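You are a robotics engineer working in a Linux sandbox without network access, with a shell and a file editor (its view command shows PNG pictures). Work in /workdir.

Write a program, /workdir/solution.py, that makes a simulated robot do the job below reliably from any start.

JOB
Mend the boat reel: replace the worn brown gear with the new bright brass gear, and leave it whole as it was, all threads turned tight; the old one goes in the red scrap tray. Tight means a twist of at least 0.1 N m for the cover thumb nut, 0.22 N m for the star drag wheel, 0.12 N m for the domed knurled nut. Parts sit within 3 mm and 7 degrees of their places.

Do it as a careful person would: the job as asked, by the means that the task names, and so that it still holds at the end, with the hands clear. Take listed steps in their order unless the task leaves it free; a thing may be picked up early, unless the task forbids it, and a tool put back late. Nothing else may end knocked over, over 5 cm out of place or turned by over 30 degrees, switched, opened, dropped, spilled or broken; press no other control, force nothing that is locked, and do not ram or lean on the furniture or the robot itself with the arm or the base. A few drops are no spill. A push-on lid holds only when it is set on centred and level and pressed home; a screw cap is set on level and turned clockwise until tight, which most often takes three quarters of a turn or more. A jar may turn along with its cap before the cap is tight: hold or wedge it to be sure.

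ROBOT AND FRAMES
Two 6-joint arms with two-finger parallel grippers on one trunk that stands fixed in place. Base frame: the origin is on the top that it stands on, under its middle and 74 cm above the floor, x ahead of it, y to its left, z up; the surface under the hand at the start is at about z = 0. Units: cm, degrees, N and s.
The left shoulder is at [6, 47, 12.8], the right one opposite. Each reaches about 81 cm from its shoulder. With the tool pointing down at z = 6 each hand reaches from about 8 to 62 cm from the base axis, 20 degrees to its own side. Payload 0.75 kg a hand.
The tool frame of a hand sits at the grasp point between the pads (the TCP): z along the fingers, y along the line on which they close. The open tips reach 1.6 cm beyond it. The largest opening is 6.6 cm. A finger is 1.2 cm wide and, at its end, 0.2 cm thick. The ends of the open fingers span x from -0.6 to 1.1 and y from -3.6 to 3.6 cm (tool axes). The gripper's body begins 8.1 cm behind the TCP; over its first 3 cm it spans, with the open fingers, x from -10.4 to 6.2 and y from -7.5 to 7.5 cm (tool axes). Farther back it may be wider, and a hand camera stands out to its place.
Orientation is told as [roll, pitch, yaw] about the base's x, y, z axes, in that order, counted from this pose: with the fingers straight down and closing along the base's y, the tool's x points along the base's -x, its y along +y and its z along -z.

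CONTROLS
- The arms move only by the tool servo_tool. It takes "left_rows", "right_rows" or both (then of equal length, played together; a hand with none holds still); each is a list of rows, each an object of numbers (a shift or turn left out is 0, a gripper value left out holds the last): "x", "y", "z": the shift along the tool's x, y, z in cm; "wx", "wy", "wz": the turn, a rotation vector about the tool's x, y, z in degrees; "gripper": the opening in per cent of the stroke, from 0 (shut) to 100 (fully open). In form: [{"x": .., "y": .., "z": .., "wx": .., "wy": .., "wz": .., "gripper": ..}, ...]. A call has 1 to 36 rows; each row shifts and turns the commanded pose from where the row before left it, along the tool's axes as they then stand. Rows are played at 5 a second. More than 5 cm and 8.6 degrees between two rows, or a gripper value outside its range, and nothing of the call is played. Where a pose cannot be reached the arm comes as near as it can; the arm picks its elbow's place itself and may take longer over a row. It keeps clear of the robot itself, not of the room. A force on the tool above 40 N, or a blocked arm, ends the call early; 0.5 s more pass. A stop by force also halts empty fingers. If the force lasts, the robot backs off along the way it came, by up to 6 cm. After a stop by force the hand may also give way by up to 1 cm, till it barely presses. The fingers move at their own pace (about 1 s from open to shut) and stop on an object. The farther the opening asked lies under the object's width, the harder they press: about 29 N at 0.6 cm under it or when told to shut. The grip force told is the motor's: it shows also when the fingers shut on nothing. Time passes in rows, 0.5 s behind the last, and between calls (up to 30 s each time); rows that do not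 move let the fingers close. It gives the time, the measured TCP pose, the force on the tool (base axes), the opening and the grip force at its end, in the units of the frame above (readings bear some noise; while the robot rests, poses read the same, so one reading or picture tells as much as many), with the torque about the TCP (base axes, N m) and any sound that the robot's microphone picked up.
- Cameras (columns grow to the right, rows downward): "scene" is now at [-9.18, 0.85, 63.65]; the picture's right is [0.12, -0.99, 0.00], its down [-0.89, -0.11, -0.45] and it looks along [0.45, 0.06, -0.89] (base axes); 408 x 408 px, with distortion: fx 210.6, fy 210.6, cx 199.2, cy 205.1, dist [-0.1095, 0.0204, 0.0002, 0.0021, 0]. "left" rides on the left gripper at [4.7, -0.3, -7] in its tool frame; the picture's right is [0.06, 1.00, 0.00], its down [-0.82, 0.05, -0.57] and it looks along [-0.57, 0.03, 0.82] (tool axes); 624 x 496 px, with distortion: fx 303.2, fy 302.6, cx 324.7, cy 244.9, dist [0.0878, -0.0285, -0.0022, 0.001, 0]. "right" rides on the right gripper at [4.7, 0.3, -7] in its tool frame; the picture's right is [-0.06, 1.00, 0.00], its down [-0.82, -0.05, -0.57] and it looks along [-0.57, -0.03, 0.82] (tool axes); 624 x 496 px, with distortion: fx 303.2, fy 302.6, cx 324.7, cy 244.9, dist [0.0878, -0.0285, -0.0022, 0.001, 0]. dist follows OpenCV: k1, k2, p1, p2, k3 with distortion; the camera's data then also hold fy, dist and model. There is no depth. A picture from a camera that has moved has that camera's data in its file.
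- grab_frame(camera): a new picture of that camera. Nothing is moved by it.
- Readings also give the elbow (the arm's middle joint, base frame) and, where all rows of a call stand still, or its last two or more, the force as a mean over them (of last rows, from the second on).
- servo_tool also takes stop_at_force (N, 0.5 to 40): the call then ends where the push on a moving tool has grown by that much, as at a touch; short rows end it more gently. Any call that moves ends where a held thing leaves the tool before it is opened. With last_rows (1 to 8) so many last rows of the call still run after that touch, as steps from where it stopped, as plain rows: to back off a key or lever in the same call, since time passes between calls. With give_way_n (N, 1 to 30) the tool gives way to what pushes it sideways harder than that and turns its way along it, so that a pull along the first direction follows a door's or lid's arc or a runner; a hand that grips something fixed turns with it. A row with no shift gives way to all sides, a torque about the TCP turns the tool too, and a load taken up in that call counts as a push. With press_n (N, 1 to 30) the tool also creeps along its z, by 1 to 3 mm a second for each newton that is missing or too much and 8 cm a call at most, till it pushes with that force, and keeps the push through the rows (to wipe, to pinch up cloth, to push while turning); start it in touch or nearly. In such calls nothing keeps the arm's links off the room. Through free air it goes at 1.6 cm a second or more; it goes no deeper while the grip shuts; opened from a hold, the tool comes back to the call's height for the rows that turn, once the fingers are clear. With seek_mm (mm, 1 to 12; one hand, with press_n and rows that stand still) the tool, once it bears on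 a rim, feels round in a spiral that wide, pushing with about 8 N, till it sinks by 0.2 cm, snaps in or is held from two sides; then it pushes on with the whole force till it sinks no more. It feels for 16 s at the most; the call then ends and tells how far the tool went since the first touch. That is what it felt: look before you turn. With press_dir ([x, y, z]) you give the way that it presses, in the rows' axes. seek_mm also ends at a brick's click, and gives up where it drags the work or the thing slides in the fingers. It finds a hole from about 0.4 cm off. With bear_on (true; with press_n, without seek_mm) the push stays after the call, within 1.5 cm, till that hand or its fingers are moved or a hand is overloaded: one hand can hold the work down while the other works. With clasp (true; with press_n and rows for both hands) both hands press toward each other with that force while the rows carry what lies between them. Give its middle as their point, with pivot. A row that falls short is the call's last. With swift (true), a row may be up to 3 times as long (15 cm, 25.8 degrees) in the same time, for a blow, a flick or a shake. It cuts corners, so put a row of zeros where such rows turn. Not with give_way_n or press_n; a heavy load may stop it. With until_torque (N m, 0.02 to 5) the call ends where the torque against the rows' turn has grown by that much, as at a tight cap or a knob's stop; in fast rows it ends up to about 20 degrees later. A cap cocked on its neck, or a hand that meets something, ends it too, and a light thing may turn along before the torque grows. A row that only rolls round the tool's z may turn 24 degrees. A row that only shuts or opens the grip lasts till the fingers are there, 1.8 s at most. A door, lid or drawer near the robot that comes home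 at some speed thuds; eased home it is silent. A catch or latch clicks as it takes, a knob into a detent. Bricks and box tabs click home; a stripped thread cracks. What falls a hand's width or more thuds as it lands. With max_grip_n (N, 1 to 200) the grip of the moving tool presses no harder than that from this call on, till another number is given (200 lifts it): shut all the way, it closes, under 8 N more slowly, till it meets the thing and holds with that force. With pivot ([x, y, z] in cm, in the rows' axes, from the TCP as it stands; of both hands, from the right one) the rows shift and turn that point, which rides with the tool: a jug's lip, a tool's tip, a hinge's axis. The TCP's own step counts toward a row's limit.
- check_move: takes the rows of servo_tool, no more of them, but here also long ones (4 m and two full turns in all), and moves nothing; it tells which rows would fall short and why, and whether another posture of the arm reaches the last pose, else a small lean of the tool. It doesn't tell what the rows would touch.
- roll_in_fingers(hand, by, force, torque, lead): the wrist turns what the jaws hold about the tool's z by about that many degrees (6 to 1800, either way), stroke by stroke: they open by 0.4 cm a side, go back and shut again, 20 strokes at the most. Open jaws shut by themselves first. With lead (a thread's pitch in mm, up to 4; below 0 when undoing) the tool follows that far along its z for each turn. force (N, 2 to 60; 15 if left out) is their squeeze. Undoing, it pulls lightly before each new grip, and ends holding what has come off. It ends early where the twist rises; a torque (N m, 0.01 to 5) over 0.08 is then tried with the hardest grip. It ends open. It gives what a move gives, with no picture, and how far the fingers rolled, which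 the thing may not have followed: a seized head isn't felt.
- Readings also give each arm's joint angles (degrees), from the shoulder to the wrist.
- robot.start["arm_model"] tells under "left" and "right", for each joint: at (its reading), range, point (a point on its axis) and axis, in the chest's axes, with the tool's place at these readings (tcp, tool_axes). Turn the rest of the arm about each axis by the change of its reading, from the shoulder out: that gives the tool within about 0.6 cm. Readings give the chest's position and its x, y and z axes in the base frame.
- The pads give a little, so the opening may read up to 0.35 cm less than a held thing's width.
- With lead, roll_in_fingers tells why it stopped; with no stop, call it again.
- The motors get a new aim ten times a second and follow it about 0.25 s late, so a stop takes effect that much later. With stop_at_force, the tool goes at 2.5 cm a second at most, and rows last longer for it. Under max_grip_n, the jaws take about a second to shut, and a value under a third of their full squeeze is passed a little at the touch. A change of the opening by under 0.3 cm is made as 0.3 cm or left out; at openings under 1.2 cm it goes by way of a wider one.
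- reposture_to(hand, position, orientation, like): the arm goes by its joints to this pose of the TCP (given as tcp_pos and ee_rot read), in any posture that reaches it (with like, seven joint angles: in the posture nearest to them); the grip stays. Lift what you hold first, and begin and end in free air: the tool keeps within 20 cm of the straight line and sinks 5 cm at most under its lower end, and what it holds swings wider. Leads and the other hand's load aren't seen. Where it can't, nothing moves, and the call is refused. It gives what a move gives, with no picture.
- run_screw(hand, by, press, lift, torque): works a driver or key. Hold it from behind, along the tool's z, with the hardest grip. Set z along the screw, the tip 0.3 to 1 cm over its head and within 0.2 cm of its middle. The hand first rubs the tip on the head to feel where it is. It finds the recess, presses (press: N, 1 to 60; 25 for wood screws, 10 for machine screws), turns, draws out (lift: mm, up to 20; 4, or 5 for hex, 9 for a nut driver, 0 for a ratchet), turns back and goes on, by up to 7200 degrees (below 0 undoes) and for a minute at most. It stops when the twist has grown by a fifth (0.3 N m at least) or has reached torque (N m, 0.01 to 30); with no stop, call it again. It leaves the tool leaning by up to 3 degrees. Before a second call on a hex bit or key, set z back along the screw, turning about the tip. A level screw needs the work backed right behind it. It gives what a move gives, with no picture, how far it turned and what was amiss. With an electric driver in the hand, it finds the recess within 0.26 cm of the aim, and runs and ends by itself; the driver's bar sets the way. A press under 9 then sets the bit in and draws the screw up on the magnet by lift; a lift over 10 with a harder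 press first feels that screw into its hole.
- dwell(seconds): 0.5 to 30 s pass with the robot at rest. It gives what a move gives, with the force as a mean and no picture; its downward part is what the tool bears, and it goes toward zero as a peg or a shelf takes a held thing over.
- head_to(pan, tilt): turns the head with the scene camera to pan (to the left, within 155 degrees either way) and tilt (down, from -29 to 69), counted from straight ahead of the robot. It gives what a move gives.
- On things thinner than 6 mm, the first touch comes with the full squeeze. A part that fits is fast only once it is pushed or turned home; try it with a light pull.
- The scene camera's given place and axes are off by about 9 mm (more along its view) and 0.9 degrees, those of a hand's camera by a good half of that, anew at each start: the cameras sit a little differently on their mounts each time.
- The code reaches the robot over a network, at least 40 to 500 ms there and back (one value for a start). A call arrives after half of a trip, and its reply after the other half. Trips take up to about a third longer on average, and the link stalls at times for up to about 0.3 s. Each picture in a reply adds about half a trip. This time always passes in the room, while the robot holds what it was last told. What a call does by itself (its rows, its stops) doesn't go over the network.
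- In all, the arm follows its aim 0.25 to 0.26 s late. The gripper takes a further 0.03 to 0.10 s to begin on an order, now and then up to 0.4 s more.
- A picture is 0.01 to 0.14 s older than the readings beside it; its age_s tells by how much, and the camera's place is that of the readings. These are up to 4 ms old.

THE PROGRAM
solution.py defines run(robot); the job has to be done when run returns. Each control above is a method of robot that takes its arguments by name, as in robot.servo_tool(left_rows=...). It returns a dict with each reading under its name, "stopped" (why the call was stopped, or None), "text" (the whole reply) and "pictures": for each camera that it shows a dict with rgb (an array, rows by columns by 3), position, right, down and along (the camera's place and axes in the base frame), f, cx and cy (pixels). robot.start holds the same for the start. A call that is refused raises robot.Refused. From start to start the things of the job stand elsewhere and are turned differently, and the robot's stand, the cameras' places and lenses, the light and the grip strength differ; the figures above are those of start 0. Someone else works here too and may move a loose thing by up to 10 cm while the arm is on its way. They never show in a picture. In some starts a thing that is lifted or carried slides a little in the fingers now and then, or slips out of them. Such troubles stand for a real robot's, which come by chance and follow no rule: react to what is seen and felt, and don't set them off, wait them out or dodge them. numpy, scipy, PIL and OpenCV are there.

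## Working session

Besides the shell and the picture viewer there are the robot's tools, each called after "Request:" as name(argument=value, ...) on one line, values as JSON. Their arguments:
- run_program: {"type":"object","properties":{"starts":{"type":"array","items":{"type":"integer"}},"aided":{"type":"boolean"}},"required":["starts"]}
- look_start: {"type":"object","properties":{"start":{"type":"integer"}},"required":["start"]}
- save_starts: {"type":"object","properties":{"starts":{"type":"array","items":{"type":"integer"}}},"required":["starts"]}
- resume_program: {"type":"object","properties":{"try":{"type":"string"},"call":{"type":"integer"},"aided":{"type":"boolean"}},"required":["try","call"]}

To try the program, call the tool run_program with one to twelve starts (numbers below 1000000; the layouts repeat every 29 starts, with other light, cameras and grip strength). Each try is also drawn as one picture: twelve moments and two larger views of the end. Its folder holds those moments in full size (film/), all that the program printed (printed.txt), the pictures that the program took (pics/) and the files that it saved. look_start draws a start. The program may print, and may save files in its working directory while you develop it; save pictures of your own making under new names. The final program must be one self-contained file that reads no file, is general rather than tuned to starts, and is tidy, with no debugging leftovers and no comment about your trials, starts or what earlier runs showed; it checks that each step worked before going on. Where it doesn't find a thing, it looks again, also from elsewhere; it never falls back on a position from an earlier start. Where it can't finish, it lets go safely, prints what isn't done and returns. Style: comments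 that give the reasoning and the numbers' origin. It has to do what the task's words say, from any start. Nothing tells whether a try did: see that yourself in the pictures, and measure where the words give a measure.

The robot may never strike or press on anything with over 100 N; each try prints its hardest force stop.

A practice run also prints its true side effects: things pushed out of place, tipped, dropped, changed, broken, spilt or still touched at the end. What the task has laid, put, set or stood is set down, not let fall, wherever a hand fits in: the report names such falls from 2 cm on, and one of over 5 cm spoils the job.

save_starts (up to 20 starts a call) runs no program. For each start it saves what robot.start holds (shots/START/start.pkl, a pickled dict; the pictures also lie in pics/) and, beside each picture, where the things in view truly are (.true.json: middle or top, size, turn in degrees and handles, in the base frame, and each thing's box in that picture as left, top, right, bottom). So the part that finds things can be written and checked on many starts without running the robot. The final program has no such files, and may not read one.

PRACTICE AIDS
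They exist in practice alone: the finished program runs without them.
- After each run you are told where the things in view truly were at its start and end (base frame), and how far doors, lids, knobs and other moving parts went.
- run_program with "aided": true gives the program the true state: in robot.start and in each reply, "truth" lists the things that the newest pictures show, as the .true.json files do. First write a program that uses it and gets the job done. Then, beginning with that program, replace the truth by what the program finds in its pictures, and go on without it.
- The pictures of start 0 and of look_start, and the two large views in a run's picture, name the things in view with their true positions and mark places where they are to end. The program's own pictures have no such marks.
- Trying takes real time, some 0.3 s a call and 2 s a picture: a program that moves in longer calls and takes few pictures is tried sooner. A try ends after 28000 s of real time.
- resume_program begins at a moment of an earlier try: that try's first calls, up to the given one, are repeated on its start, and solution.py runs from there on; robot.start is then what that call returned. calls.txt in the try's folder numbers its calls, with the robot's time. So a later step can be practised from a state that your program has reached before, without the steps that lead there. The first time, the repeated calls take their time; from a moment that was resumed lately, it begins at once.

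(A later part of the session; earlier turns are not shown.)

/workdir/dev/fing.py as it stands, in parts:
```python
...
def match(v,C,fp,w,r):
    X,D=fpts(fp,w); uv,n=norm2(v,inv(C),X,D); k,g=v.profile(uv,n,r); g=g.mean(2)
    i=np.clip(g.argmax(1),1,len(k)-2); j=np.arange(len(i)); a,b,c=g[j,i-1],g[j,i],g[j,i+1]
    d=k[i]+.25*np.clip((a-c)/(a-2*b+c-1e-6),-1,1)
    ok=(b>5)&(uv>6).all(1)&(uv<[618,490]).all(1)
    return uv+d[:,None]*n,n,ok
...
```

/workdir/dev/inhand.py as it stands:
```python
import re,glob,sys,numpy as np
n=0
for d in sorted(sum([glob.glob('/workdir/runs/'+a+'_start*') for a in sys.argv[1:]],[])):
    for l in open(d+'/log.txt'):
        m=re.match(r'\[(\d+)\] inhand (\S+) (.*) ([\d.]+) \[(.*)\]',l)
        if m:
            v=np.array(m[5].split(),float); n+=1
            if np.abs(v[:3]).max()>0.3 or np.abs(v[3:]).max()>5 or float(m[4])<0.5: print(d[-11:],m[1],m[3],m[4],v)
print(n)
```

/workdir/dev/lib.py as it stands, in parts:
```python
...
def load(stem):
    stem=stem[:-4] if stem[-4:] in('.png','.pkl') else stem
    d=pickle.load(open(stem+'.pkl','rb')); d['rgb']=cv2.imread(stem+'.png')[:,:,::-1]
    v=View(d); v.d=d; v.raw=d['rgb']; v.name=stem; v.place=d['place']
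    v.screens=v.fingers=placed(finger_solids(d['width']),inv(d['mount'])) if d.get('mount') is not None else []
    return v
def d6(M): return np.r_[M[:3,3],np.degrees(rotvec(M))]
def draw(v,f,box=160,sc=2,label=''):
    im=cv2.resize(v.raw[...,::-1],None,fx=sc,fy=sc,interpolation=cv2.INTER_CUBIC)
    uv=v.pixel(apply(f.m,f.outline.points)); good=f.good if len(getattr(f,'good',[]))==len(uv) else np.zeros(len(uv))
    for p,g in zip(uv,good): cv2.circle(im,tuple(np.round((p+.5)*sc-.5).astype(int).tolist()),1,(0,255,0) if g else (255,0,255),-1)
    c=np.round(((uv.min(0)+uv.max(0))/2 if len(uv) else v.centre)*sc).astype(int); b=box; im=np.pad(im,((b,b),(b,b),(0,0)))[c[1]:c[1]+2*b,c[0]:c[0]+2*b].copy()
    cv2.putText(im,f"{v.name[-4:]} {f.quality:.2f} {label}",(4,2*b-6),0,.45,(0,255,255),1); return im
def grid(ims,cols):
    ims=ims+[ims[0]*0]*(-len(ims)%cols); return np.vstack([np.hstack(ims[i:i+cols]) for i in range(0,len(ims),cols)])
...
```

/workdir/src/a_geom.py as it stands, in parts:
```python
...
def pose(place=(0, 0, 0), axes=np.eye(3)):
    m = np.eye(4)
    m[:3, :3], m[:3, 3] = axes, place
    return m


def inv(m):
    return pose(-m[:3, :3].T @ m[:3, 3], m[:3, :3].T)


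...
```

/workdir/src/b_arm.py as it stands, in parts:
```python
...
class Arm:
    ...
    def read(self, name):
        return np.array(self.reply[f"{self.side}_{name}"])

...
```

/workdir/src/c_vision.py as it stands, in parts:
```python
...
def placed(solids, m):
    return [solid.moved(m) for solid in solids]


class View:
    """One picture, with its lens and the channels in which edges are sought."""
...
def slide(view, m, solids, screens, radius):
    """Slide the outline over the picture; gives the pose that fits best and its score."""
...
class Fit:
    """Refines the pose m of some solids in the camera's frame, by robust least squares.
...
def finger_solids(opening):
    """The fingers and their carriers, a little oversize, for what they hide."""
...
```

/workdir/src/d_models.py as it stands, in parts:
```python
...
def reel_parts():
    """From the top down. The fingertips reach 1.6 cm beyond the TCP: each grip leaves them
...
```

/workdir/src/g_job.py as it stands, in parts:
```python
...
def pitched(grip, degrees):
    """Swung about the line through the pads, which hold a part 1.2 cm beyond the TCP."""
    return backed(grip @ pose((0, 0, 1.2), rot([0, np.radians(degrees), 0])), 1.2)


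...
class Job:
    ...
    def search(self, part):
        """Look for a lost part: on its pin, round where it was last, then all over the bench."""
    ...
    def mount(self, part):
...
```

```bash
cd /workdir && cat > dev/covers.py <<'PY'
import sys,glob,re
for run in sorted(glob.glob('runs/0[4-9]*_start*')+glob.glob('runs/1*_start*')):
    try: L=open(run+'/log.txt').read()
    except: continue
    if len(sys.argv)>1 and run[5:8] not in sys.argv[1:]: continue
    m=re.search(r'STEP mount cover\n(.*?)CHECKPOINT',L,re.S)
    if not m: continue
    s=m.group(1)
    print(run[5:].ljust(15),L.split()[2][:5],'inh',re.findall(r'inhand p\d+ cover (\S+)',s)[:4],'reel',re.findall(r'reel p\d+ (\S+)',s)[:4],'caught',s.count('caught'),'low',[re.sub(r' +',' ',x) for x in re.findall(r'lowered cover \[(.*?)\]',s)][:3])
PY
python3 dev/covers.py | tail -70 | cut -c1-230
```

```text
042_start15     left inh ['0.73', '0.74'] reel ['1.0', '0.93', '0.8'] caught 0 low [' 0.01 -0. 0.07 -0.79 -0.21 -0.01']
042_start18     right inh ['0.82', '0.84'] reel ['0.92', '0.98', '0.85'] caught 0 low ['-0.02 0.08 -0.08 0.73 -0.23 -0.07']
042_start2      right inh ['0.82', '0.89'] reel ['0.83', '0.89', '0.79'] caught 0 low ['-0.04 0.12 -0.1 0.81 -0.2 0.02']
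042_start21     right inh ['0.79', '0.8'] reel ['0.97', '0.95', '0.83'] caught 0 low [' 0.01 0.03 -0.03 0.24 -0.16 0.1 ']
042_start22     left inh ['0.71', '0.68', '0.7'] reel ['0.0', '0.88', '0.86', '0.82'] caught 0 low ['-0.04 -0.04 0.56 -1.16 -0.27 -0.15', ' 0. -0.02 0.04 -1.13 -0.57 0.08']
042_start23     left inh ['0.81', '0.82'] reel ['0.97', '0.95', '0.9'] caught 0 low ['-0.05 0.01 0.21 -0.97 -0.34 -0.09']
042_start26     left inh ['0.76', '0.74'] reel ['0.93', '0.98', '0.86'] caught 0 low ['-0.03 -0.07 0.07 -1.04 -0.38 -0.09']
042_start8      left inh ['0.73', '0.74'] reel ['0.97', '0.98', '0.8'] caught 0 low [' 0.02 -0.08 0.13 -1.19 -0.47 0.06']
045_start1003   left inh ['0.64', '0.69'] reel ['0.74', '0.87', '0.88'] caught 0 low [' 0.06 -0.06 -0.04 -1.02 -0.34 0.14']
045_start291    right inh ['0.84', '0.85'] reel ['0.95', '0.98', '0.86'] caught 0 low ['-0.01 0.08 -0. 0.27 -0.09 -0.18']
045_start294    right inh ['0.79', '0.83'] reel ['0.83', '0.96', '0.73'] caught 0 low [' 0.05 0.09 0.06 0.8 -0.72 0.25']
045_start295    left inh ['0.75', '0.71'] reel ['0.97', '0.95', '0.88'] caught 0 low ['-0.04 0.04 0.11 0.33 0.08 -0.01']
045_start300    left inh ['0.77', '0.74'] reel ['0.98', '1.0', '0.79'] caught 0 low ['-0.02 -0.02 0.05 -0.85 -0.33 0.14']
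045_start301    right inh ['0.79', '0.81'] reel ['0.91', '0.98', '0.8'] caught 0 low [' 0.03 0.07 -0.08 0.71 -0.44 -0.06']
045_start304    right inh ['0.82', '0.81'] reel ['0.9', '0.95', '0.87'] caught 0 low [' 0.05 0.07 0.01 1.12 -0.87 0.05']
045_start315    right inh ['0.83', '0.79'] reel ['0.95', '0.98', '0.85'] caught 0 low ['-0.01 0.04 -0.1 0.46 -0.2 -0.06']
045_start318    left inh ['0.78', '0.75'] reel ['0.96', '0.96', '0.71'] caught 0 low ['-0.01 -0.07 0.04 -1.12 -0.13 0.15']
049_start290    left inh ['0.76', '0.75'] reel ['1.0', '0.94', '0.74'] caught 0 low [' 0.01 -0.05 0.09 -1.31 -0.31 0.06']
049_start296    left inh ['0.75', '0.74'] reel ['0.74', '1.0', '0.86'] caught 0 low ['-0. -0.09 0.05 -0.66 -0.1 -0.08']
049_start297    left inh ['0.76', '0.74'] reel ['0.97', '0.96', '0.9'] caught 0 low ['-0.02 -0.07 0.09 -1.4 -0.37 0.24']
049_start299    left inh ['0.65', '0.66'] reel ['0.84', '0.91', '0.86'] caught 0 low [' 0.01 -0.04 0. -0.74 -0.45 0.14']
049_start300    left inh ['0.73', '0.76'] reel ['1.0', '0.96', '0.8'] caught 0 low ['-0.01 0.04 0.15 -0.34 -0.12 -0.17']
049_start302    right inh ['0.8', '0.83'] reel ['0.91', '0.93', '0.82'] caught 0 low ['-0.02 0.09 -0.01 0.88 -0.44 0.04']
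049_start303    left inh ['0.82', '0.81'] reel ['0.95', '1.0', '0.75'] caught 0 low ['-0. -0.05 0.08 -0.83 -0.21 -0.04']
049_start314    right inh ['0.83', '0.84'] reel ['0.91', '0.97', '0.83'] caught 0 low ['-0.01 0.11 -0.04 0.59 -0.2 -0.02']
049_start317    right inh ['0.84', '0.83'] reel ['0.96', '0.98', '0.8'] caught 0 low ['-0.01 0.06 -0. 0.37 -0.27 -0.15']
069_start2001   left inh ['0.74', '0.76'] reel ['0.98', '0.99', '0.73'] caught 1 low ['-0. -0.08 0.1 -1.71 -0.52 -0.03']
069_start2002   right inh ['0.8', '0.83'] reel ['0.96', '0.98', '0.9'] caught 0 low [' 0.02 0.11 -0.12 1.5 -0.57 0.13']
069_start2003   right inh ['0.81', '0.8'] reel ['0.95', '0.99', '0.84'] caught 0 low ['-0.02 0.08 -0.09 0.69 -0.32 -0.07']
079_start2101   left inh ['0.71', '0.76'] reel ['0.93', '1.0', '0.79'] caught 0 low [' 0.06 -0.08 0.08 -0.67 -0.25 0.12']
079_start2102   right inh ['0.77', '0.8'] reel ['0.92', '0.99', '0.83'] caught 0 low [' 0.03 0.06 -0.01 0.35 -0.04 -0.02']
079_start2103   left inh ['0.73', '0.73'] reel ['1.0', '1.0', '0.77'] caught 0 low ['-0.05 -0.07 0.1 -1.12 -0.28 0.02']
079_start2104   left inh ['0.77', '0.72'] reel ['0.98', '1.0', '0.83'] caught 0 low ['-0.02 -0.08 0.11 -0.76 -0.33 -0.03']
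079_start2105   left inh ['0.72', '0.77'] reel ['0.97', '0.98', '0.86'] caught 0 low [' 0.03 -0.01 0.15 -1.14 -0.39 0.12']
079_start2106   right inh ['0.77', '0.78'] reel ['0.93', '0.99', '0.88'] caught 0 low [' 0.03 0.1 -0.08 0.79 -0.33 0.29']
079_start2107   left inh ['0.63', '0.59'] reel ['0.91', '0.87', '0.89'] caught 0 low ['-0.02 -0.16 -0.07 -0.91 -0.24 0.01']
079_start2108   right inh ['0.85', '0.88'] reel ['0.96', '0.99', '0.89'] caught 0 low ['-0.02 0.12 -0.02 0.21 0.03 0.15']
081_start3004   left inh ['0.74', '0.81'] reel ['1.0', '0.96', '0.9'] caught 0 low ['-0.04 0.06 0.4 -0.61 -0.09 0.02']
```

```bash
cd /workdir && python3 - <<'PY'
import cv2,numpy as np,re
ims=[]
for run in ['079_start2101','079_start2102','079_start2104','079_start2106','079_start2107','081_start3004']:
    L=open('runs/'+run+'/log.txt').read()
    s=re.search(r'STEP mount cover\n(.*?)CHECKPOINT',L,re.S).group(1)
    p=re.findall(r'inhand (p\d+)',s)[1]
    im=cv2.imread(f'runs/{run}/{p}.png'); cv2.putText(im,run+' '+L.split()[2],(5,20),0,0.7,(0,255,255),2); ims.append(im)
cv2.imwrite('m.png',cv2.resize(np.vstack([np.hstack(ims[:3]),np.hstack(ims[3:])]),None,fx=.75,fy=.75,interpolation=cv2.INTER_AREA))
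PY
```

```text
(no output)
```

View /workdir/m.png

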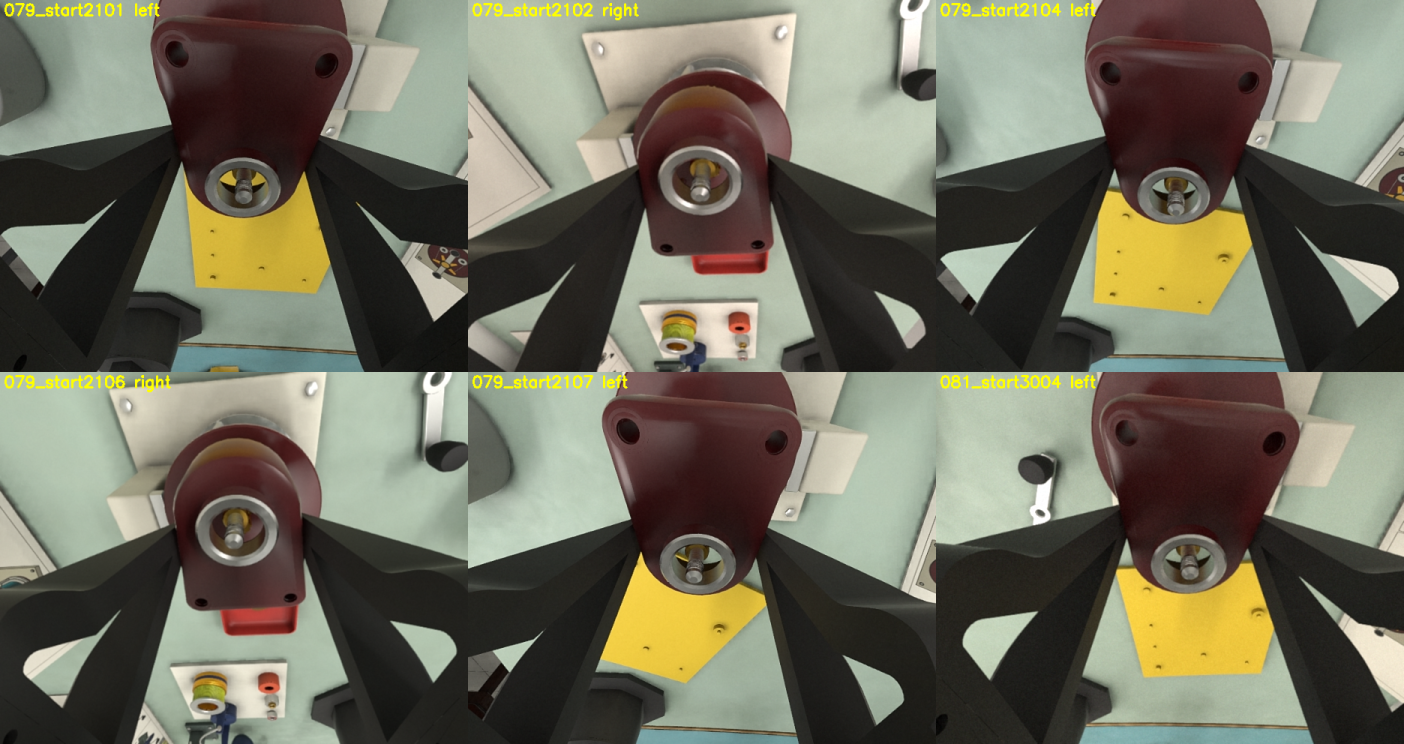

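```bash
cd /workdir && cat > dev/f1.py <<'PY'
exec(open('/workdir/dev/lib.py').read())
import json
ref=load('runs/081_start3004/p0674'); mount=ref.d['mount']
cover=[p for p in reel_parts() if p.name=='cover'][0]
def loadj(stem):
    d=json.load(open(stem+'.json')); d['rgb']=cv2.imread(stem+'.png')[:,:,::-1]
    v=View(d); v.raw=d['rgb']; v.name=stem; v.screens=placed(finger_solids(4.95),inv(mount)); return v
names=sorted((int(os.path.basename(f).split('_')[0]) for f in glob.glob('runs/080_start3004/pics/*_left.png')))
held=inv(cover.grips[0]); ims=[]
for n in [n for n in names if n>=696]:
    v=loadj(f'runs/080_start3004/pics/{n}_left')
    m, doubt = inv(mount) @ held, np.array([0.25, 0.25, 0.2, 3, 3, 3])
    fit = Fit(v, m, cover.solids, v.screens, m, doubt); q0=fit.quality
    if fit.quality < 0.65:
        starts = [slide(v, pose((0, 0, depth)) @ m, cover.solids, v.screens, 30)[0] for depth in (0, 0.3, 0.6)]
        slid = [Fit(v, s, cover.solids, v.screens, s, 2 * doubt) for s in starts]
        fit = max([fit] + slid, key=lambda f: f.quality + 0.08 * (f is fit))
    if fit.quality>.3: held=mount@fit.m
    cover.pose=held; sk=cover.skew
    best=None
    for sw in range(-40,41,5):
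        s=slide(v,inv(mount)@inv(pitched(cover.grips[0],sw)),cover.solids,v.screens,30)[0]
        f=Fit(v,s,cover.solids,v.screens,s,2*doubt)
        if best is None or f.quality>best.quality: best=f
    cover.pose=mount@best.m
    print(n,'prog q %.2f %.2f skew %.0f'%(q0,fit.quality,sk),d6(cover.grips[0]@held),'| best q %.2f skew %.0f'%(best.quality,cover.skew),d6(cover.grips[0]@cover.pose))
    if n in (696,704,786,1669): ims+= [draw(v,fit,320,2),draw(v,best,320,2)]
cv2.imwrite('m.png',cv2.resize(grid(ims,4),None,fx=.7,fy=.7,interpolation=cv2.INTER_AREA))
PY
python3 dev/f1.py
```

```text
696 prog q 0.12 0.60 skew -2 [ 0.06  0.74 -0.19  1.82 -0.4   0.4 ] | best q 0.73 skew -0 [ 0.05  0.85 -0.06  0.08 -0.36  0.41]
704 prog q 0.58 0.78 skew -1 [ 0.02  0.89 -0.02  0.58  0.06 -0.04] | best q 0.58 skew -0 [ 0.06  0.75 -0.16  0.13 -1.1  -0.48]
786 prog q 0.31 0.31 skew -6 [-0.01  1.02 -0.2   6.22 -0.78 -1.35] | best q 0.55 skew -18 [ 0.06  1.05 -0.38 18.09 -1.11  1.25]
850 prog q 0.33 0.33 skew -7 [ 0.02  1.07 -0.13  7.05 -1.11 -1.52] | best q 0.56 skew -18 [ 0.07  1.1  -0.33 18.32 -0.97  1.17]
929 prog q 0.33 0.33 skew -9 [ 0.06  1.19 -0.07  9.02 -1.7  -1.97] | best q 0.54 skew -21 [ 0.08  1.17 -0.33 20.96 -1.38  1.66]
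1005 prog q 0.31 0.31 skew -9 [ 0.04  1.23 -0.04  9.32 -1.4  -1.98] | best q 0.44 skew -25 [ 0.1   1.13 -0.35 25.34  0.25  0.62]
1072 prog q 0.33 0.33 skew -9 [ 0.11  1.22 -0.03  8.84 -2.6  -1.24] | best q 0.52 skew -19 [ 0.08  1.15 -0.29 19.26 -1.38  1.93]
1132 prog q 0.30 0.30 skew -9 [ 0.14  1.24 -0.02  9.51 -3.11 -1.08] | best q 0.41 skew -24 [ 0.09  1.05 -0.36 24.34  0.21  0.62]
1142 prog q 0.33 0.33 skew -10 [ 0.14  1.25 -0.    9.97 -3.56 -0.71] | best q 0.48 skew -24 [ 0.09  1.06 -0.36 24.23 -1.01  0.22]
1217 prog q 0.32 0.32 skew -11 [ 0.15  1.31  0.02 11.25 -3.63 -0.61] | best q 0.40 skew -25 [ 0.1   1.12 -0.32 25.24 -0.25  0.8 ]
1289 prog q 0.32 0.32 skew -12 [ 0.14  1.37  0.06 12.42 -3.96 -0.29] | best q 0.41 skew -26 [ 0.1   1.11 -0.32 25.73  0.1   0.97]
1363 prog q 0.32 0.32 skew -13 [ 0.14  1.37  0.07 12.68 -3.25  0.27] | best q 0.40 skew -26 [ 0.1   1.14 -0.29 25.65 -0.25  1.08]
1431 prog q 0.32 0.32 skew -14 [ 0.14  1.41  0.1  13.6  -3.49  0.26] | best q 0.39 skew -26 [ 0.1   1.17 -0.26 26.13 -0.41  1.06]
1445 prog q 0.28 0.28 skew -14 [ 0.14  1.41  0.1  13.6  -3.49  0.26] | best q 0.39 skew -33 [ 0.08  1.25 -0.36 32.75  0.    0.84]
1464 prog q 0.26 0.26 skew -14 [ 0.14  1.41  0.1  13.6  -3.49  0.26] | best q 0.43 skew -29 [ 0.1   1.29 -0.25 29.02 -0.43 -0.72]
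1481 prog q 0.45 0.78 skew -14 [ 0.06  1.22  0.23 13.7  -0.14  1.71] | best q 0.52 skew -17 [ 0.13  0.76 -0.2  17.14 -2.01  2.29]
1501 prog q 0.21 0.38 skew -9 [ 0.15  0.46 -0.04  9.48 -0.69 -0.32] | best q 0.42 skew -2 [ 0.15  0.45 -0.07  2.3  -0.64  2.39]
1583 prog q 0.36 0.36 skew -9 [ 0.16  0.46  0.04  8.69 -2.04 -1.62] | best q 0.37 skew 0 [ 0.17  0.38 -0.03 -0.48 -0.22  2.3 ]
1591 prog q 0.42 0.42 skew -8 [ 0.15  0.45  0.04  8.18 -3.18 -1.94] | best q 0.40 skew -6 [ 0.18  0.3  -0.1   6.46 -1.2   0.1 ]
1625 prog q 0.43 0.43 skew -9 [ 0.15  0.44  0.04  8.81 -3.44 -2.4 ] | best q 0.39 skew 10 [ 0.19  0.39  0.02 -9.82  0.17 -1.33]
1647 prog q 0.40 0.40 skew -8 [ 0.15  0.43  0.04  8.12 -4.03 -2.48] | best q 0.37 skew -1 [ 0.17  0.29 -0.12  1.02 -1.81  1.76]
1669 prog q 0.44 0.44 skew -8 [ 0.16  0.46  0.08  7.93 -4.04 -2.4 ] | best q 0.38 skew -7 [ 0.18  0.29 -0.08  7.   -1.37 -0.29]
1688 prog q 0.40 0.40 skew -7 [ 0.16  0.43  0.05  7.17 -4.18 -1.9 ] | best q 0.38 skew -2 [ 0.17  0.28 -0.1   1.77 -1.83  1.91]
1708 prog q 0.39 0.52 skew -5 [ 0.11  0.6   0.09  5.34 -2.21  0.85] | best q 0.41 skew -4 [ 0.16  0.42 -0.09  4.45  0.29  0.67]
1718 prog q 0.52 0.52 skew -5 [ 0.11  0.63  0.12  5.07 -1.49  1.13] | best q 0.41 skew -7 [ 0.12  0.42 -0.08  6.89 -2.56  0.76]
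1812 prog q 0.50 0.50 skew -4 [ 0.08  0.73  0.22  4.35 -1.93  2.11] | best q 0.42 skew -11 [ 0.11  0.41 -0.08 11.29 -2.69  0.09]
1829 prog q 0.54 0.54 skew -4 [ 0.07  0.8   0.35  3.85 -0.68  1.06] | best q 0.43 skew -8 [ 0.1   0.52  0.09  7.59 -1.41  0.49]
1915 prog q 0.59 0.59 skew -5 [ 0.04  0.8   0.36  5.46 -0.62  0.73] | best q 0.39 skew -13 [ 0.11  0.4  -0.01 12.92  0.57  0.34]
1930 prog q 0.64 0.64 skew -4 [ 0.05  0.84  0.5   3.69 -0.86 -0.8 ] | best q 0.35 skew -17 [ 0.11  0.26  0.01 17.17 -2.14 -0.09]
2012 prog q 0.69 0.69 skew -6 [ 0.04  0.99  0.6   5.64 -0.65 -1.48] | best q 0.39 skew -2 [ 0.04  0.39  0.04  1.79 -2.01  0.02]
2027 prog q 0.49 0.49 skew -4 [ 0.07  0.82  0.57  3.74 -0.79 -1.31] | best q 0.35 skew 7 [-0.1   0.27 -0.06 -6.98  0.44  2.  ]
2114 prog q 0.35 0.44 skew -2 [ 0.08  0.71  0.7   2.11 -1.2  -2.29] | best q 0.34 skew 13 [ -0.14   0.05  -0.07 -13.25   0.58   1.98]
2123 prog q 0.42 0.42 skew -2 [ 0.08  0.7   0.7   2.13 -1.51 -2.41] | best q 0.34 skew 16 [ -0.15  -0.01  -0.08 -15.7    0.89   2.64]
2218 prog q 0.41 0.41 skew -2 [ 0.1   0.66  0.76  1.79 -2.59 -2.17] | best q 0.35 skew 16 [ -0.14  -0.11  -0.03 -16.46   0.73   3.21]
2226 prog q 0.40 0.40 skew -2 [ 0.1   0.68  0.77  2.22 -2.66 -2.32] | best q 0.36 skew 16 [ -0.12  -0.09   0.   -16.47   0.61   3.39]
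2320 prog q 0.46 0.46 skew -2 [ 0.08  0.63  0.76  1.58 -2.07 -1.11] | best q 0.35 skew 9 [-0.06 -0.04  0.06 -9.53 -1.81  2.78]
2326 prog q 0.49 0.49 skew 0 [ 0.08  0.57  0.71 -0.13 -1.14  0.02] | best q 0.33 skew -24 [ 0.17 -0.17  0.16 24.25 -1.05 -0.85]
2332 prog q 0.50 0.50 skew 0 [ 0.08  0.59  0.73 -0.38 -0.03  0.35] | best q 0.32 skew -25 [ 0.16 -0.09  0.22 24.9  -1.65 -1.71]
```

View /workdir/m.png

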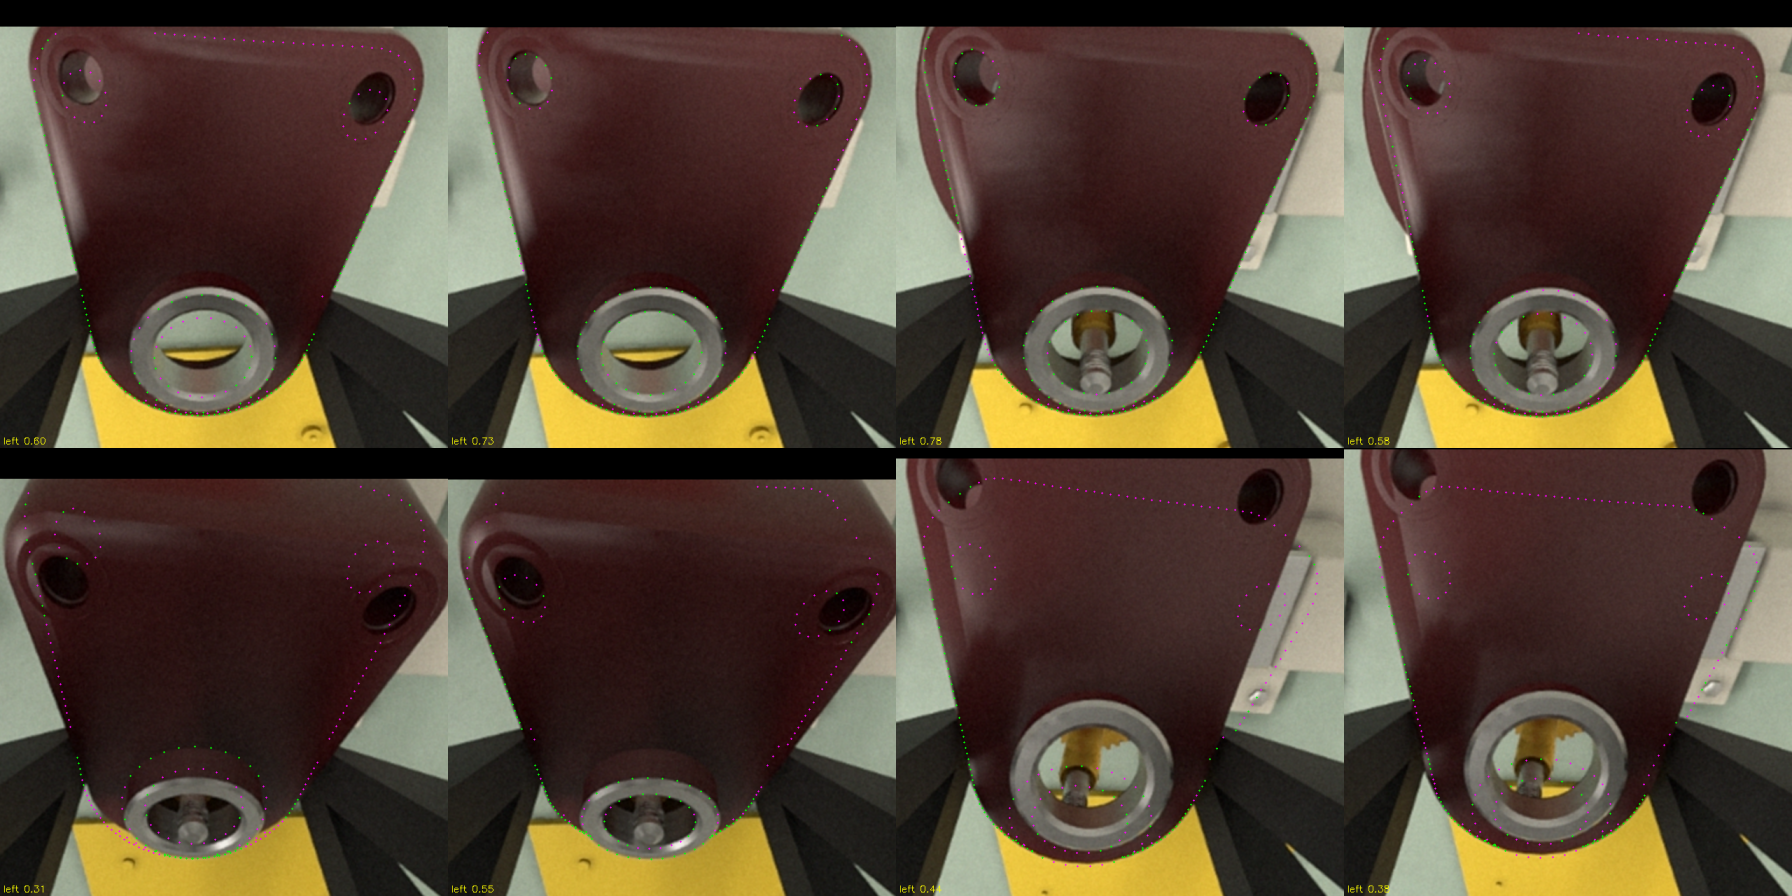

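```bash
cd /workdir && ls runs | cut -c1-3 | uniq -c | tr '\n' ' '; echo; for r in 042 045 049 069 079 081; do ls runs/${r}_start*/log.txt >/dev/null 2>&1 && python3 dev/inhand.py $r; done | cut -c1-130; df -h /workdir | tail -1; nproc
```

```text
      1 004       1 005       1 006       3 007       4 008       1 009       1 010       1 011       1 012       1 013       2 014       1 015       1 016       1 017       1 018       1 019       1 020       1 021       1 022       1 023       1 024       1 025       1 026       1 027       1 028       2 029       1 030       8 031      12 032       4 033       1 034       1 035       1 036       1 037       1 038       4 039       3 040       2 041       8 042       1 043       6 044       9 045       1 046       1 047       1 048      10 049       1 050       1 051      10 052       1 053       1 054       1 055       1 056       1 057       1 058       1 059       1 060       1 061       1 062       1 063       1 064       1 065       1 066       1 067       1 068       3 069       1 070       1 071       1 072       1 073       1 074       1 075       1 076       1 077       6 078       8 079      10 080       1 081 
042_start15 270 spacer sleeve 0.37 [ 0.06 -0.17 -0.63  0.11  1.42  0.04]
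042_start18 626 cover 0.82 [ 0.04  0.62 -0.25  6.01 -0.26  0.18]
042_start26 379 near thumb nut 0.72 [ 0.3   0.06 -0.44  0.13 -0.34  0.09]
185
45_start300 346 far thumb nut 0.78 [ 0.13 -0.1  -0.4  -0.46  0.31 -0.12]
45_start315 1086 spacer sleeve 0.32 [ 0.03 -0.09 -0.61 -1.88 -0.45 -0.06]
194
49_start290 1103 domed nut 0.96 [ 0.04  0.08 -0.57  1.34  0.47  0.23]
49_start297 393 near thumb nut 0.7 [ 0.16 -0.02 -0.34  0.92 -0.34  0.18]
49_start299 228 spacer sleeve 0.63 [-0.01 -0.01 -0.35  1.07  0.87  0.01]
49_start299 293 far thumb nut 0.76 [ 0.13 -0.01 -0.33 -0.25 -0.12 -0.02]
49_start300 443 cover 0.69 [-0.04  0.63 -0.69 -1.01  0.25  0.33]
49_start303 874 spacer sleeve 0.73 [-0.   -0.01 -0.34  1.19  0.4  -0.  ]
194
70
9_start2101 213 star drag wheel 0.43 [-0.05 -0.06 -0.11  0.66  0.83 -4.75]
9_start2102 78 domed nut 1.0 [ 0.15 -0.08 -0.39 -1.8  -1.16 -0.35]
9_start2102 991 star drag wheel 0.85 [-0.02 -0.04 -0.08  0.04 -1.34  5.1 ]
9_start2106 716 near thumb nut 0.93 [ 0.09  0.04 -0.51 -0.1   0.02 -0.01]
9_start2106 1109 handle 0.49 [-0.17  0.04 -0.23 -0.24 -1.13  2.17]
9_start2107 630 cover 0.63 [-0.01  0.54 -0.08  1.3   0.13 -0.2 ]
9_start2107 938 star drag wheel 0.9 [ 0.06 -0.02 -0.01 -2.2  -0.04 -5.3 ]
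185
1_start3004 443 near thumb nut 0.67 [ 0.1   0.03 -0.36  0.23  0.92  0.11]
22
/dev/vda        252G  8.2G   73G  11% /
2
```

```bash
cd /workdir && cat > dev/f2.py <<'PY'
exec(open('/workdir/dev/lib.py').read())
import json,re,time
PARTS={p.name:p for p in reel_parts()}
def old(v,part,mount):
    m, doubt = inv(mount) @ part.pose, np.array([0.25, 0.25, 0.2, 3, 3, 3])
    fit = Fit(v, m, part.solids, v.screens, m, doubt)
    if fit.quality < 0.65:
        starts = [slide(v, pose((0, 0, depth)) @ m, part.solids, v.screens, 30)[0] for depth in (0, 0.3, 0.6)]
        slid = [Fit(v, s, part.solids, v.screens, s, 2 * doubt) for s in starts]
        fit = max([fit] + slid, key=lambda f: f.quality + 0.08 * (f is fit))
    return fit
def new(view,part,mount):
    def fit(m, doubt=2):
        return Fit(view, m, part.solids, view.screens, m, doubt * np.array([0.25, 0.25, 0.2, 3, 3, 3]))
    def moved(depth, swing):
        m = pose((0, 0, depth)) @ inv(mount) @ pitched(pose(), swing) @ part.pose
        return fit(slide(view, m, part.solids, view.screens, 30)[0])
    best = fit(inv(mount) @ part.pose, 1)
    if best.quality < 0.65:
        best = max([best] + [moved(depth, 0) for depth in (0, 0.3, 0.6)], key=lambda f: f.quality + 0.08 * (f is best))
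    if best.quality < 0.55:
        best = max([best] + [fit(moved(0, swing).m) for swing in (-30, -20, -10, 10, 20, 30)], key=lambda f: f.quality + 0.2 * (f is best))
    return best
if len(sys.argv)==1:
    ref=load('runs/081_start3004/p0674'); mount=ref.d['mount']; cover=PARTS['cover']; cover.pose=inv(cover.grips[0]); ims=[]
    for n in [n for n in sorted((int(os.path.basename(f).split('_')[0]) for f in glob.glob('runs/080_start3004/pics/*_left.png'))) if n>=696][:19]:
        stem=f'runs/080_start3004/pics/{n}_left'; d=json.load(open(stem+'.json')); d['rgb']=cv2.imread(stem+'.png')[:,:,::-1]
        v=View(d); v.raw=d['rgb']; v.name=stem; v.screens=placed(finger_solids(4.95),inv(mount))
        t=time.time(); f=new(v,cover,mount)
        if f.quality>.3: cover.pose=mount@f.m
        print(n,'q %.2f skew %.0f'%(f.quality,cover.skew),d6(cover.grips[0]@cover.pose),'%.2fs'%(time.time()-t))
else:
  n=0
  for run in sorted(sum([glob.glob(f'runs/{a}_start*') for a in sys.argv[1:]],[])):
    if not os.path.exists(run+'/log.txt'): continue
    fresh=True
    for l in open(run+'/log.txt'):
        if re.match(r'\[\d+\] (picked|STEP|lift)',l): fresh=True
        m=re.match(r'\[(\d+)\] inhand (\S+) (.*) ([\d.]+) \[(.*)\]',l)
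        if not m or not os.path.exists(f'{run}/{m[2]}.pkl'): continue
        v=load(f'{run}/{m[2]}'); part=PARTS[m[3]]; mount=v.d['mount']; n+=1
        if fresh:
            part.pose=inv(part.grips[0] if part.name!='cover' else max(part.grips,key=lambda g:slide(v,inv(mount)@inv(g),part.solids,v.screens,30)[1])); fresh=False
        a=old(v,part,mount); b=new(v,part,mount) if a.quality<.55 else a
        if b.quality>.3: part.pose=mount@b.m
        if a.quality<.55: print(run[5:],m[2],part.name,'logged',m[4],'old %.2f new %.2f skew %.0f'%(a.quality,b.quality,part.skew),flush=True)
  print(n)
PY
python3 dev/f2.py; timeout 550 python3 dev/f2.py 031 032 042 045 049 069 079
```

```text
696 q 0.60 skew -2 [ 0.06  0.74 -0.19  1.82 -0.4   0.4 ] 0.12s
704 q 0.78 skew -1 [ 0.02  0.89 -0.02  0.58  0.06 -0.04] 0.11s
786 q 0.78 skew -21 [ 0.07  1.39 -0.05 20.8  -1.51 -0.46] 0.33s
850 q 0.82 skew -21 [ 0.05  1.4  -0.04 20.81 -1.24 -0.57] 0.02s
929 q 0.82 skew -23 [ 0.05  1.5   0.02 23.33 -1.19 -0.44] 0.02s
1005 q 0.86 skew -24 [ 0.05  1.53  0.06 23.6  -1.25 -0.16] 0.02s
1072 q 0.81 skew -22 [ 0.03  1.52  0.08 22.06 -0.92 -0.25] 0.02s
1132 q 0.87 skew -23 [ 0.05  1.55  0.1  22.69 -1.14 -0.02] 0.02s
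1142 q 0.82 skew -23 [ 0.05  1.54  0.11 22.55 -1.13  0.03] 0.02s
1217 q 0.81 skew -24 [ 0.04  1.6   0.15 23.55 -1.11  0.18] 0.02s
1289 q 0.86 skew -24 [ 0.06  1.64  0.16 24.21 -1.35  0.48] 0.02s
1363 q 0.84 skew -24 [ 0.06  1.63  0.19 24.03 -1.17  0.69] 0.02s
1431 q 0.84 skew -25 [ 0.05  1.65  0.21 24.5  -1.05  0.65] 0.02s
1445 q 0.76 skew -31 [ 0.07  1.81  0.23 31.16 -1.17  0.91] 0.33s
1464 q 0.77 skew -32 [ 0.08  1.73  0.22 31.66 -0.8   2.89] 0.10s
1481 q 0.83 skew -15 [ 0.07  1.28  0.25 15.16 -0.39  2.55] 0.33s
1501 q 0.77 skew 4 [ 0.05  1.    0.48 -3.93 -0.09  1.47] 0.34s
1583 q 0.83 skew 7 [ 0.05  0.96  0.57 -7.39 -0.34  1.06] 0.02s
1591 q 0.82 skew 8 [ 0.05  0.94  0.56 -7.59 -0.28  1.02] 0.02s
031_start1 p0287 star drag wheel logged 0.92 old 0.32 new 0.32 skew 0
031_start1 p1089 star drag wheel logged 0.91 old 0.42 new 0.42 skew -3
031_start10 p0283 star drag wheel logged 0.97 old 0.37 new 0.37 skew -1
031_start10 p1008 star drag wheel logged 0.83 old 0.38 new 0.38 skew 0
031_start10 p1010 star drag wheel logged 0.97 old 0.39 new 0.39 skew -0
031_start11 p0392 star drag wheel logged 0.97 old 0.47 new 0.47 skew -3
031_start11 p1050 star drag wheel logged 0.97 old 0.38 new 0.38 skew -1
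031_start2 p0326 star drag wheel logged 0.83 old 0.49 new 0.49 skew -2
031_start28 p0247 star drag wheel logged 0.97 old 0.38 new 0.38 skew -4
031_start28 p1008 star drag wheel logged 0.88 old 0.34 new 0.34 skew 0
031_start4 p0361 star drag wheel logged 0.91 old 0.39 new 0.39 skew -3
031_start4 p1069 star drag wheel logged 0.92 old 0.39 new 0.39 skew -0
031_start4 p1072 star drag wheel logged 0.93 old 0.36 new 0.36 skew -1
031_start5 p0242 star drag wheel logged 0.97 old 0.43 new 0.43 skew -2
031_start5 p0724 cover logged 0.61 old 0.49 new 0.49 skew -5
031_start5 p0992 star drag wheel logged 0.86 old 0.37 new 0.37 skew 0
031_start7 p0251 star drag wheel logged 0.97 old 0.42 new 0.42 skew 1
031_start7 p0997 star drag wheel logged 0.95 old 0.39 new 0.39 skew 0
032_start10 p0267 star drag wheel logged 0.9 old 0.35 new 0.35 skew 2
032_start10 p0953 star drag wheel logged 0.91 old 0.34 new 0.34 skew 0
032_start12 p0251 star drag wheel logged 0.89 old 0.39 new 0.39 skew 2
032_start14 p0270 star drag wheel logged 0.9 old 0.33 new 0.33 skew -0
032_start17 p0273 star drag wheel logged 0.9 old 0.30 new 0.30 skew 1
032_start17 p0944 star drag wheel logged 0.92 old 0.33 new 0.33 skew -0
032_start2 p0402 star drag wheel logged 0.97 old 0.45 new 0.45 skew -1
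032_start20 p0240 star drag wheel logged 0.96 old 0.37 new 0.37 skew -3
032_start20 p0990 star drag wheel logged 0.93 old 0.43 new 0.43 skew -4
032_start25 p0226 star drag wheel logged 0.9 old 0.36 new 0.36 skew -5
032_start25 p0887 star drag wheel logged 0.91 old 0.43 new 0.43 skew -1
032_start25 p1245 handle logged 0.79 old 0.39 new 0.39 skew -1
032_start27 p0247 star drag wheel logged 0.91 old 0.30 new 0.30 skew 0
032_start27 p0995 star drag wheel logged 0.95 old 0.43 new 0.43 skew -2
032_start28 p0225 star drag wheel logged 0.97 old 0.42 new 0.42 skew -2
032_start28 p0939 star drag wheel logged 0.9 old 0.35 new 0.35 skew 0
032_start28 p0941 star drag wheel logged 0.83 old 0.31 new 0.31 skew 0
032_start6 p0252 star drag wheel logged 0.92 old 0.30 new 0.30 skew 0
032_start6 p0940 star drag wheel logged 0.85 old 0.34 new 0.34 skew -0
032_start6 p0942 star drag wheel logged 0.88 old 0.36 new 0.36 skew -0
032_start9 p0244 star drag wheel logged 0.93 old 0.34 new 0.34 skew 0
032_start9 p0976 star drag wheel logged 0.96 old 0.37 new 0.37 skew 1
042_start15 p0270 spacer sleeve logged 0.37 old 0.36 new 0.81 skew 14
042_start15 p0676 near thumb nut logged 0.6 old 0.43 new 0.65 skew 30
042_start21 p0576 new gear logged 0.77 old 0.44 new 0.79 skew 17
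042_start23 p0683 near thumb nut logged 0.91 old 0.52 new 0.93 skew 24
042_start23 p0717 near thumb nut logged 0.94 old 0.53 new 0.94 skew 29
042_start23 p0785 near thumb nut logged 1.0 old 0.54 new 1.00 skew 31
042_start23 p0820 near thumb nut logged 0.91 old 0.53 new 0.92 skew 31
042_start23 p0858 near thumb nut logged 0.97 old 0.52 new 0.97 skew 30
042_start8 p0672 near thumb nut logged 0.69 old 0.47 new 0.47 skew 0
045_start300 p0777 far thumb nut logged 0.86 old 0.49 new 0.89 skew 31
045_start304 p0576 new gear logged 0.89 old 0.47 new 0.93 skew 35
045_start315 p0573 new gear logged 0.76 old 0.31 new 0.81 skew 26
045_start315 p1086 spacer sleeve logged 0.32 old 0.30 new 0.65 skew -12
045_start318 p0778 far thumb nut logged 0.89 old 0.47 new 0.91 skew 27
079_start2102 p0578 new gear logged 0.76 old 0.47 new 0.82 skew 19
079_start2106 p1109 handle logged 0.49 old 0.45 new 0.45 skew -2
079_start2108 p0721 near thumb nut logged 0.96 old 0.37 new 0.91 skew -30
079_start2108 p1199 domed nut logged 0.91 old 0.48 new 0.89 skew -32
079_start2108 p1256 domed nut logged 0.97 old 0.52 new 0.92 skew -26
1212
```

```bash
cd /workdir && cat > dev/f3.py <<'PY'
import sys; sys.argv=['x','none']
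exec(open('/workdir/dev/f2.py').read())
ims=[]
for stem,name in (('042_start15/p0270','spacer sleeve'),('045_start315/p1086','spacer sleeve'),('079_start2106/p1109','handle'),('079_start2101/p0213','star drag wheel')):
    v=load('runs/'+stem); part=PARTS[name]; mount=v.d['mount']; part.pose=inv(part.grips[0])
    print(stem,[(t['name'],t['centre'],t['tilt']) for t in v.d['truth'] or [] if 'centre' in t and name[:4] in t['name']],d6(v.d['tool'])[:3])
    a=old(v,part,mount); b=new(v,part,mount)
    fs=[]
    for shift in [(0,0,z) for z in (.3,.6,.9)]+[(x,0,z) for x in (-.5,.5) for z in (0,.5)]:
        m=slide(v,inv(mount)@pose(shift)@part.pose,part.solids,v.screens,30)[0]
        f=Fit(v,m,part.solids,v.screens,m,2*np.array([.25,.25,.2,3,3,3])); fs.append(f); print('  ',shift,round(f.quality,2),d6(part.grips[0]@mount@f.m))
    print('  old',round(a.quality,2),d6(part.grips[0]@mount@a.m),'new',round(b.quality,2),d6(part.grips[0]@mount@b.m))
    ims+=[draw(v,f,170,2 if name[1]=='p' else 1) for f in (a,b,max(fs,key=lambda f:f.quality))]
cv2.imwrite('m.png',grid(ims,3))
PY
python3 dev/f3.py
```

```text
0
042_start15/p0270 [('white spacer sleeve', [13.8, 26.5, 10.1], 14)] [13.29 26.75 12.14]
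   (0, 0, 0.3) 0.35 [-0.28 -0.   -0.42  0.06  0.27  0.13]
   (0, 0, 0.6) 0.38 [ 0.1   0.01 -0.61 -1.11 -1.34 -0.  ]
   (0, 0, 0.9) 0.34 [ 0.24  0.11 -0.91  0.95  0.71  0.28]
   (-0.5, 0, 0) 0.3 [-0.31  0.05 -0.25 -0.34  3.54  0.53]
   (-0.5, 0, 0.5) 0.35 [ 0.07  0.06 -0.78 -0.23  3.26  0.51]
   (0.5, 0, 0) 0.36 [-0.42 -0.05  0.13 -0.31 -1.5  -0.17]
   (0.5, 0, 0.5) 0.35 [-0.17  0.02 -0.19  0.76 -3.94 -0.05]
  old 0.36 [-0.27 -0.01 -0.42 -0.08  0.16  0.15] new 0.81 [  0.34   0.03  -0.26   0.5  -14.2    0.32]
045_start315/p1086 [('white spacer sleeve', [-0.7, -24.2, 10.2], 16)] [ -1.05 -24.32  11.98]
   (0, 0, 0.3) 0.33 [ 0.01 -0.05 -0.36 -0.26  0.61 -0.09]
   (0, 0, 0.6) 0.35 [ 0.2  -0.04 -0.57  0.06  0.47 -0.09]
   (0, 0, 0.9) 0.31 [ 0.39 -0.07 -0.76 -0.03 -0.56 -0.05]
   (-0.5, 0, 0) 0.65 [-0.68 -0.03  0.17 -0.67 11.67 -0.37]
   (-0.5, 0, 0.5) 0.33 [ 0.18 -0.04 -0.68  0.41  2.96 -0.29]
   (0.5, 0, 0) 0.63 [-0.73 -0.    0.49 -0.63  4.06  0.25]
   (0.5, 0, 0.5) 0.3 [-0.42 -0.11 -0.39 -1.21  0.36 -0.05]
  old 0.65 [-0.68 -0.03  0.19 -0.63 11.43 -0.2 ] new 0.65 [-0.68 -0.03  0.19 -0.63 11.43 -0.2 ]
079_start2106/p1109 [('twin knob handle', [27.0, -4.9, 18.8], 1)] [27.12 -4.45 19.21]
   (0, 0, 0.3) 0.5 [ 0.18  0.18 -0.35  1.36  1.31  1.73]
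   (0, 0, 0.6) 0.39 [ 0.35  0.09 -0.52 -0.12 -0.21  0.45]
   (0, 0, 0.9) 0.43 [ 0.19 -0.07 -0.69 -1.16  0.73  1.6 ]
   (-0.5, 0, 0) 0.37 [ 0.3   0.2  -0.23  2.98  0.31  0.8 ]
   (-0.5, 0, 0.5) 0.35 [ 0.19 -0.11 -0.56  1.02  0.29  1.81]
   (0.5, 0, 0) 0.45 [ 0.15  0.73 -0.08  0.85  2.    1.82]
   (0.5, 0, 0.5) 0.47 [ 0.33  0.21 -0.48 -0.85  1.5  -0.02]
  old 0.45 [ 0.18  0.03 -0.44  1.56  0.49  1.91] new 0.45 [ 0.18  0.03 -0.44  1.56  0.49  1.91]
079_start2101/p0213 [('star drag wheel', [11.5, 20.2, 10.2], 1)] [10.46 20.82 11.41]
   (0, 0, 0.3) 0.55 [ 0.12  0.09 -0.2   3.32  1.16 -5.05]
   (0, 0, 0.6) 0.34 [ 0.06  0.17 -0.26  2.08 -0.39  0.08]
   (0, 0, 0.9) 0.45 [ 0.11  0.45 -0.6   5.8   0.54 -3.76]
   (-0.5, 0, 0) 0.77 [ 0.07  0.07 -0.11  0.63 -0.28 -6.69]
   (-0.5, 0, 0.5) 0.44 [ 0.11  0.37 -0.49  4.2   0.58 -3.35]
   (0.5, 0, 0) 0.52 [ 0.11  0.07 -0.16  2.69  1.14 -5.19]
   (0.5, 0, 0.5) 0.51 [ 0.12  0.1  -0.2   3.56  1.3  -4.97]
  old 0.66 [ 0.03  0.03 -0.08 -0.38  1.26 -5.54] new 0.66 [ 0.03  0.03 -0.08 -0.38  1.26 -5.54]
```

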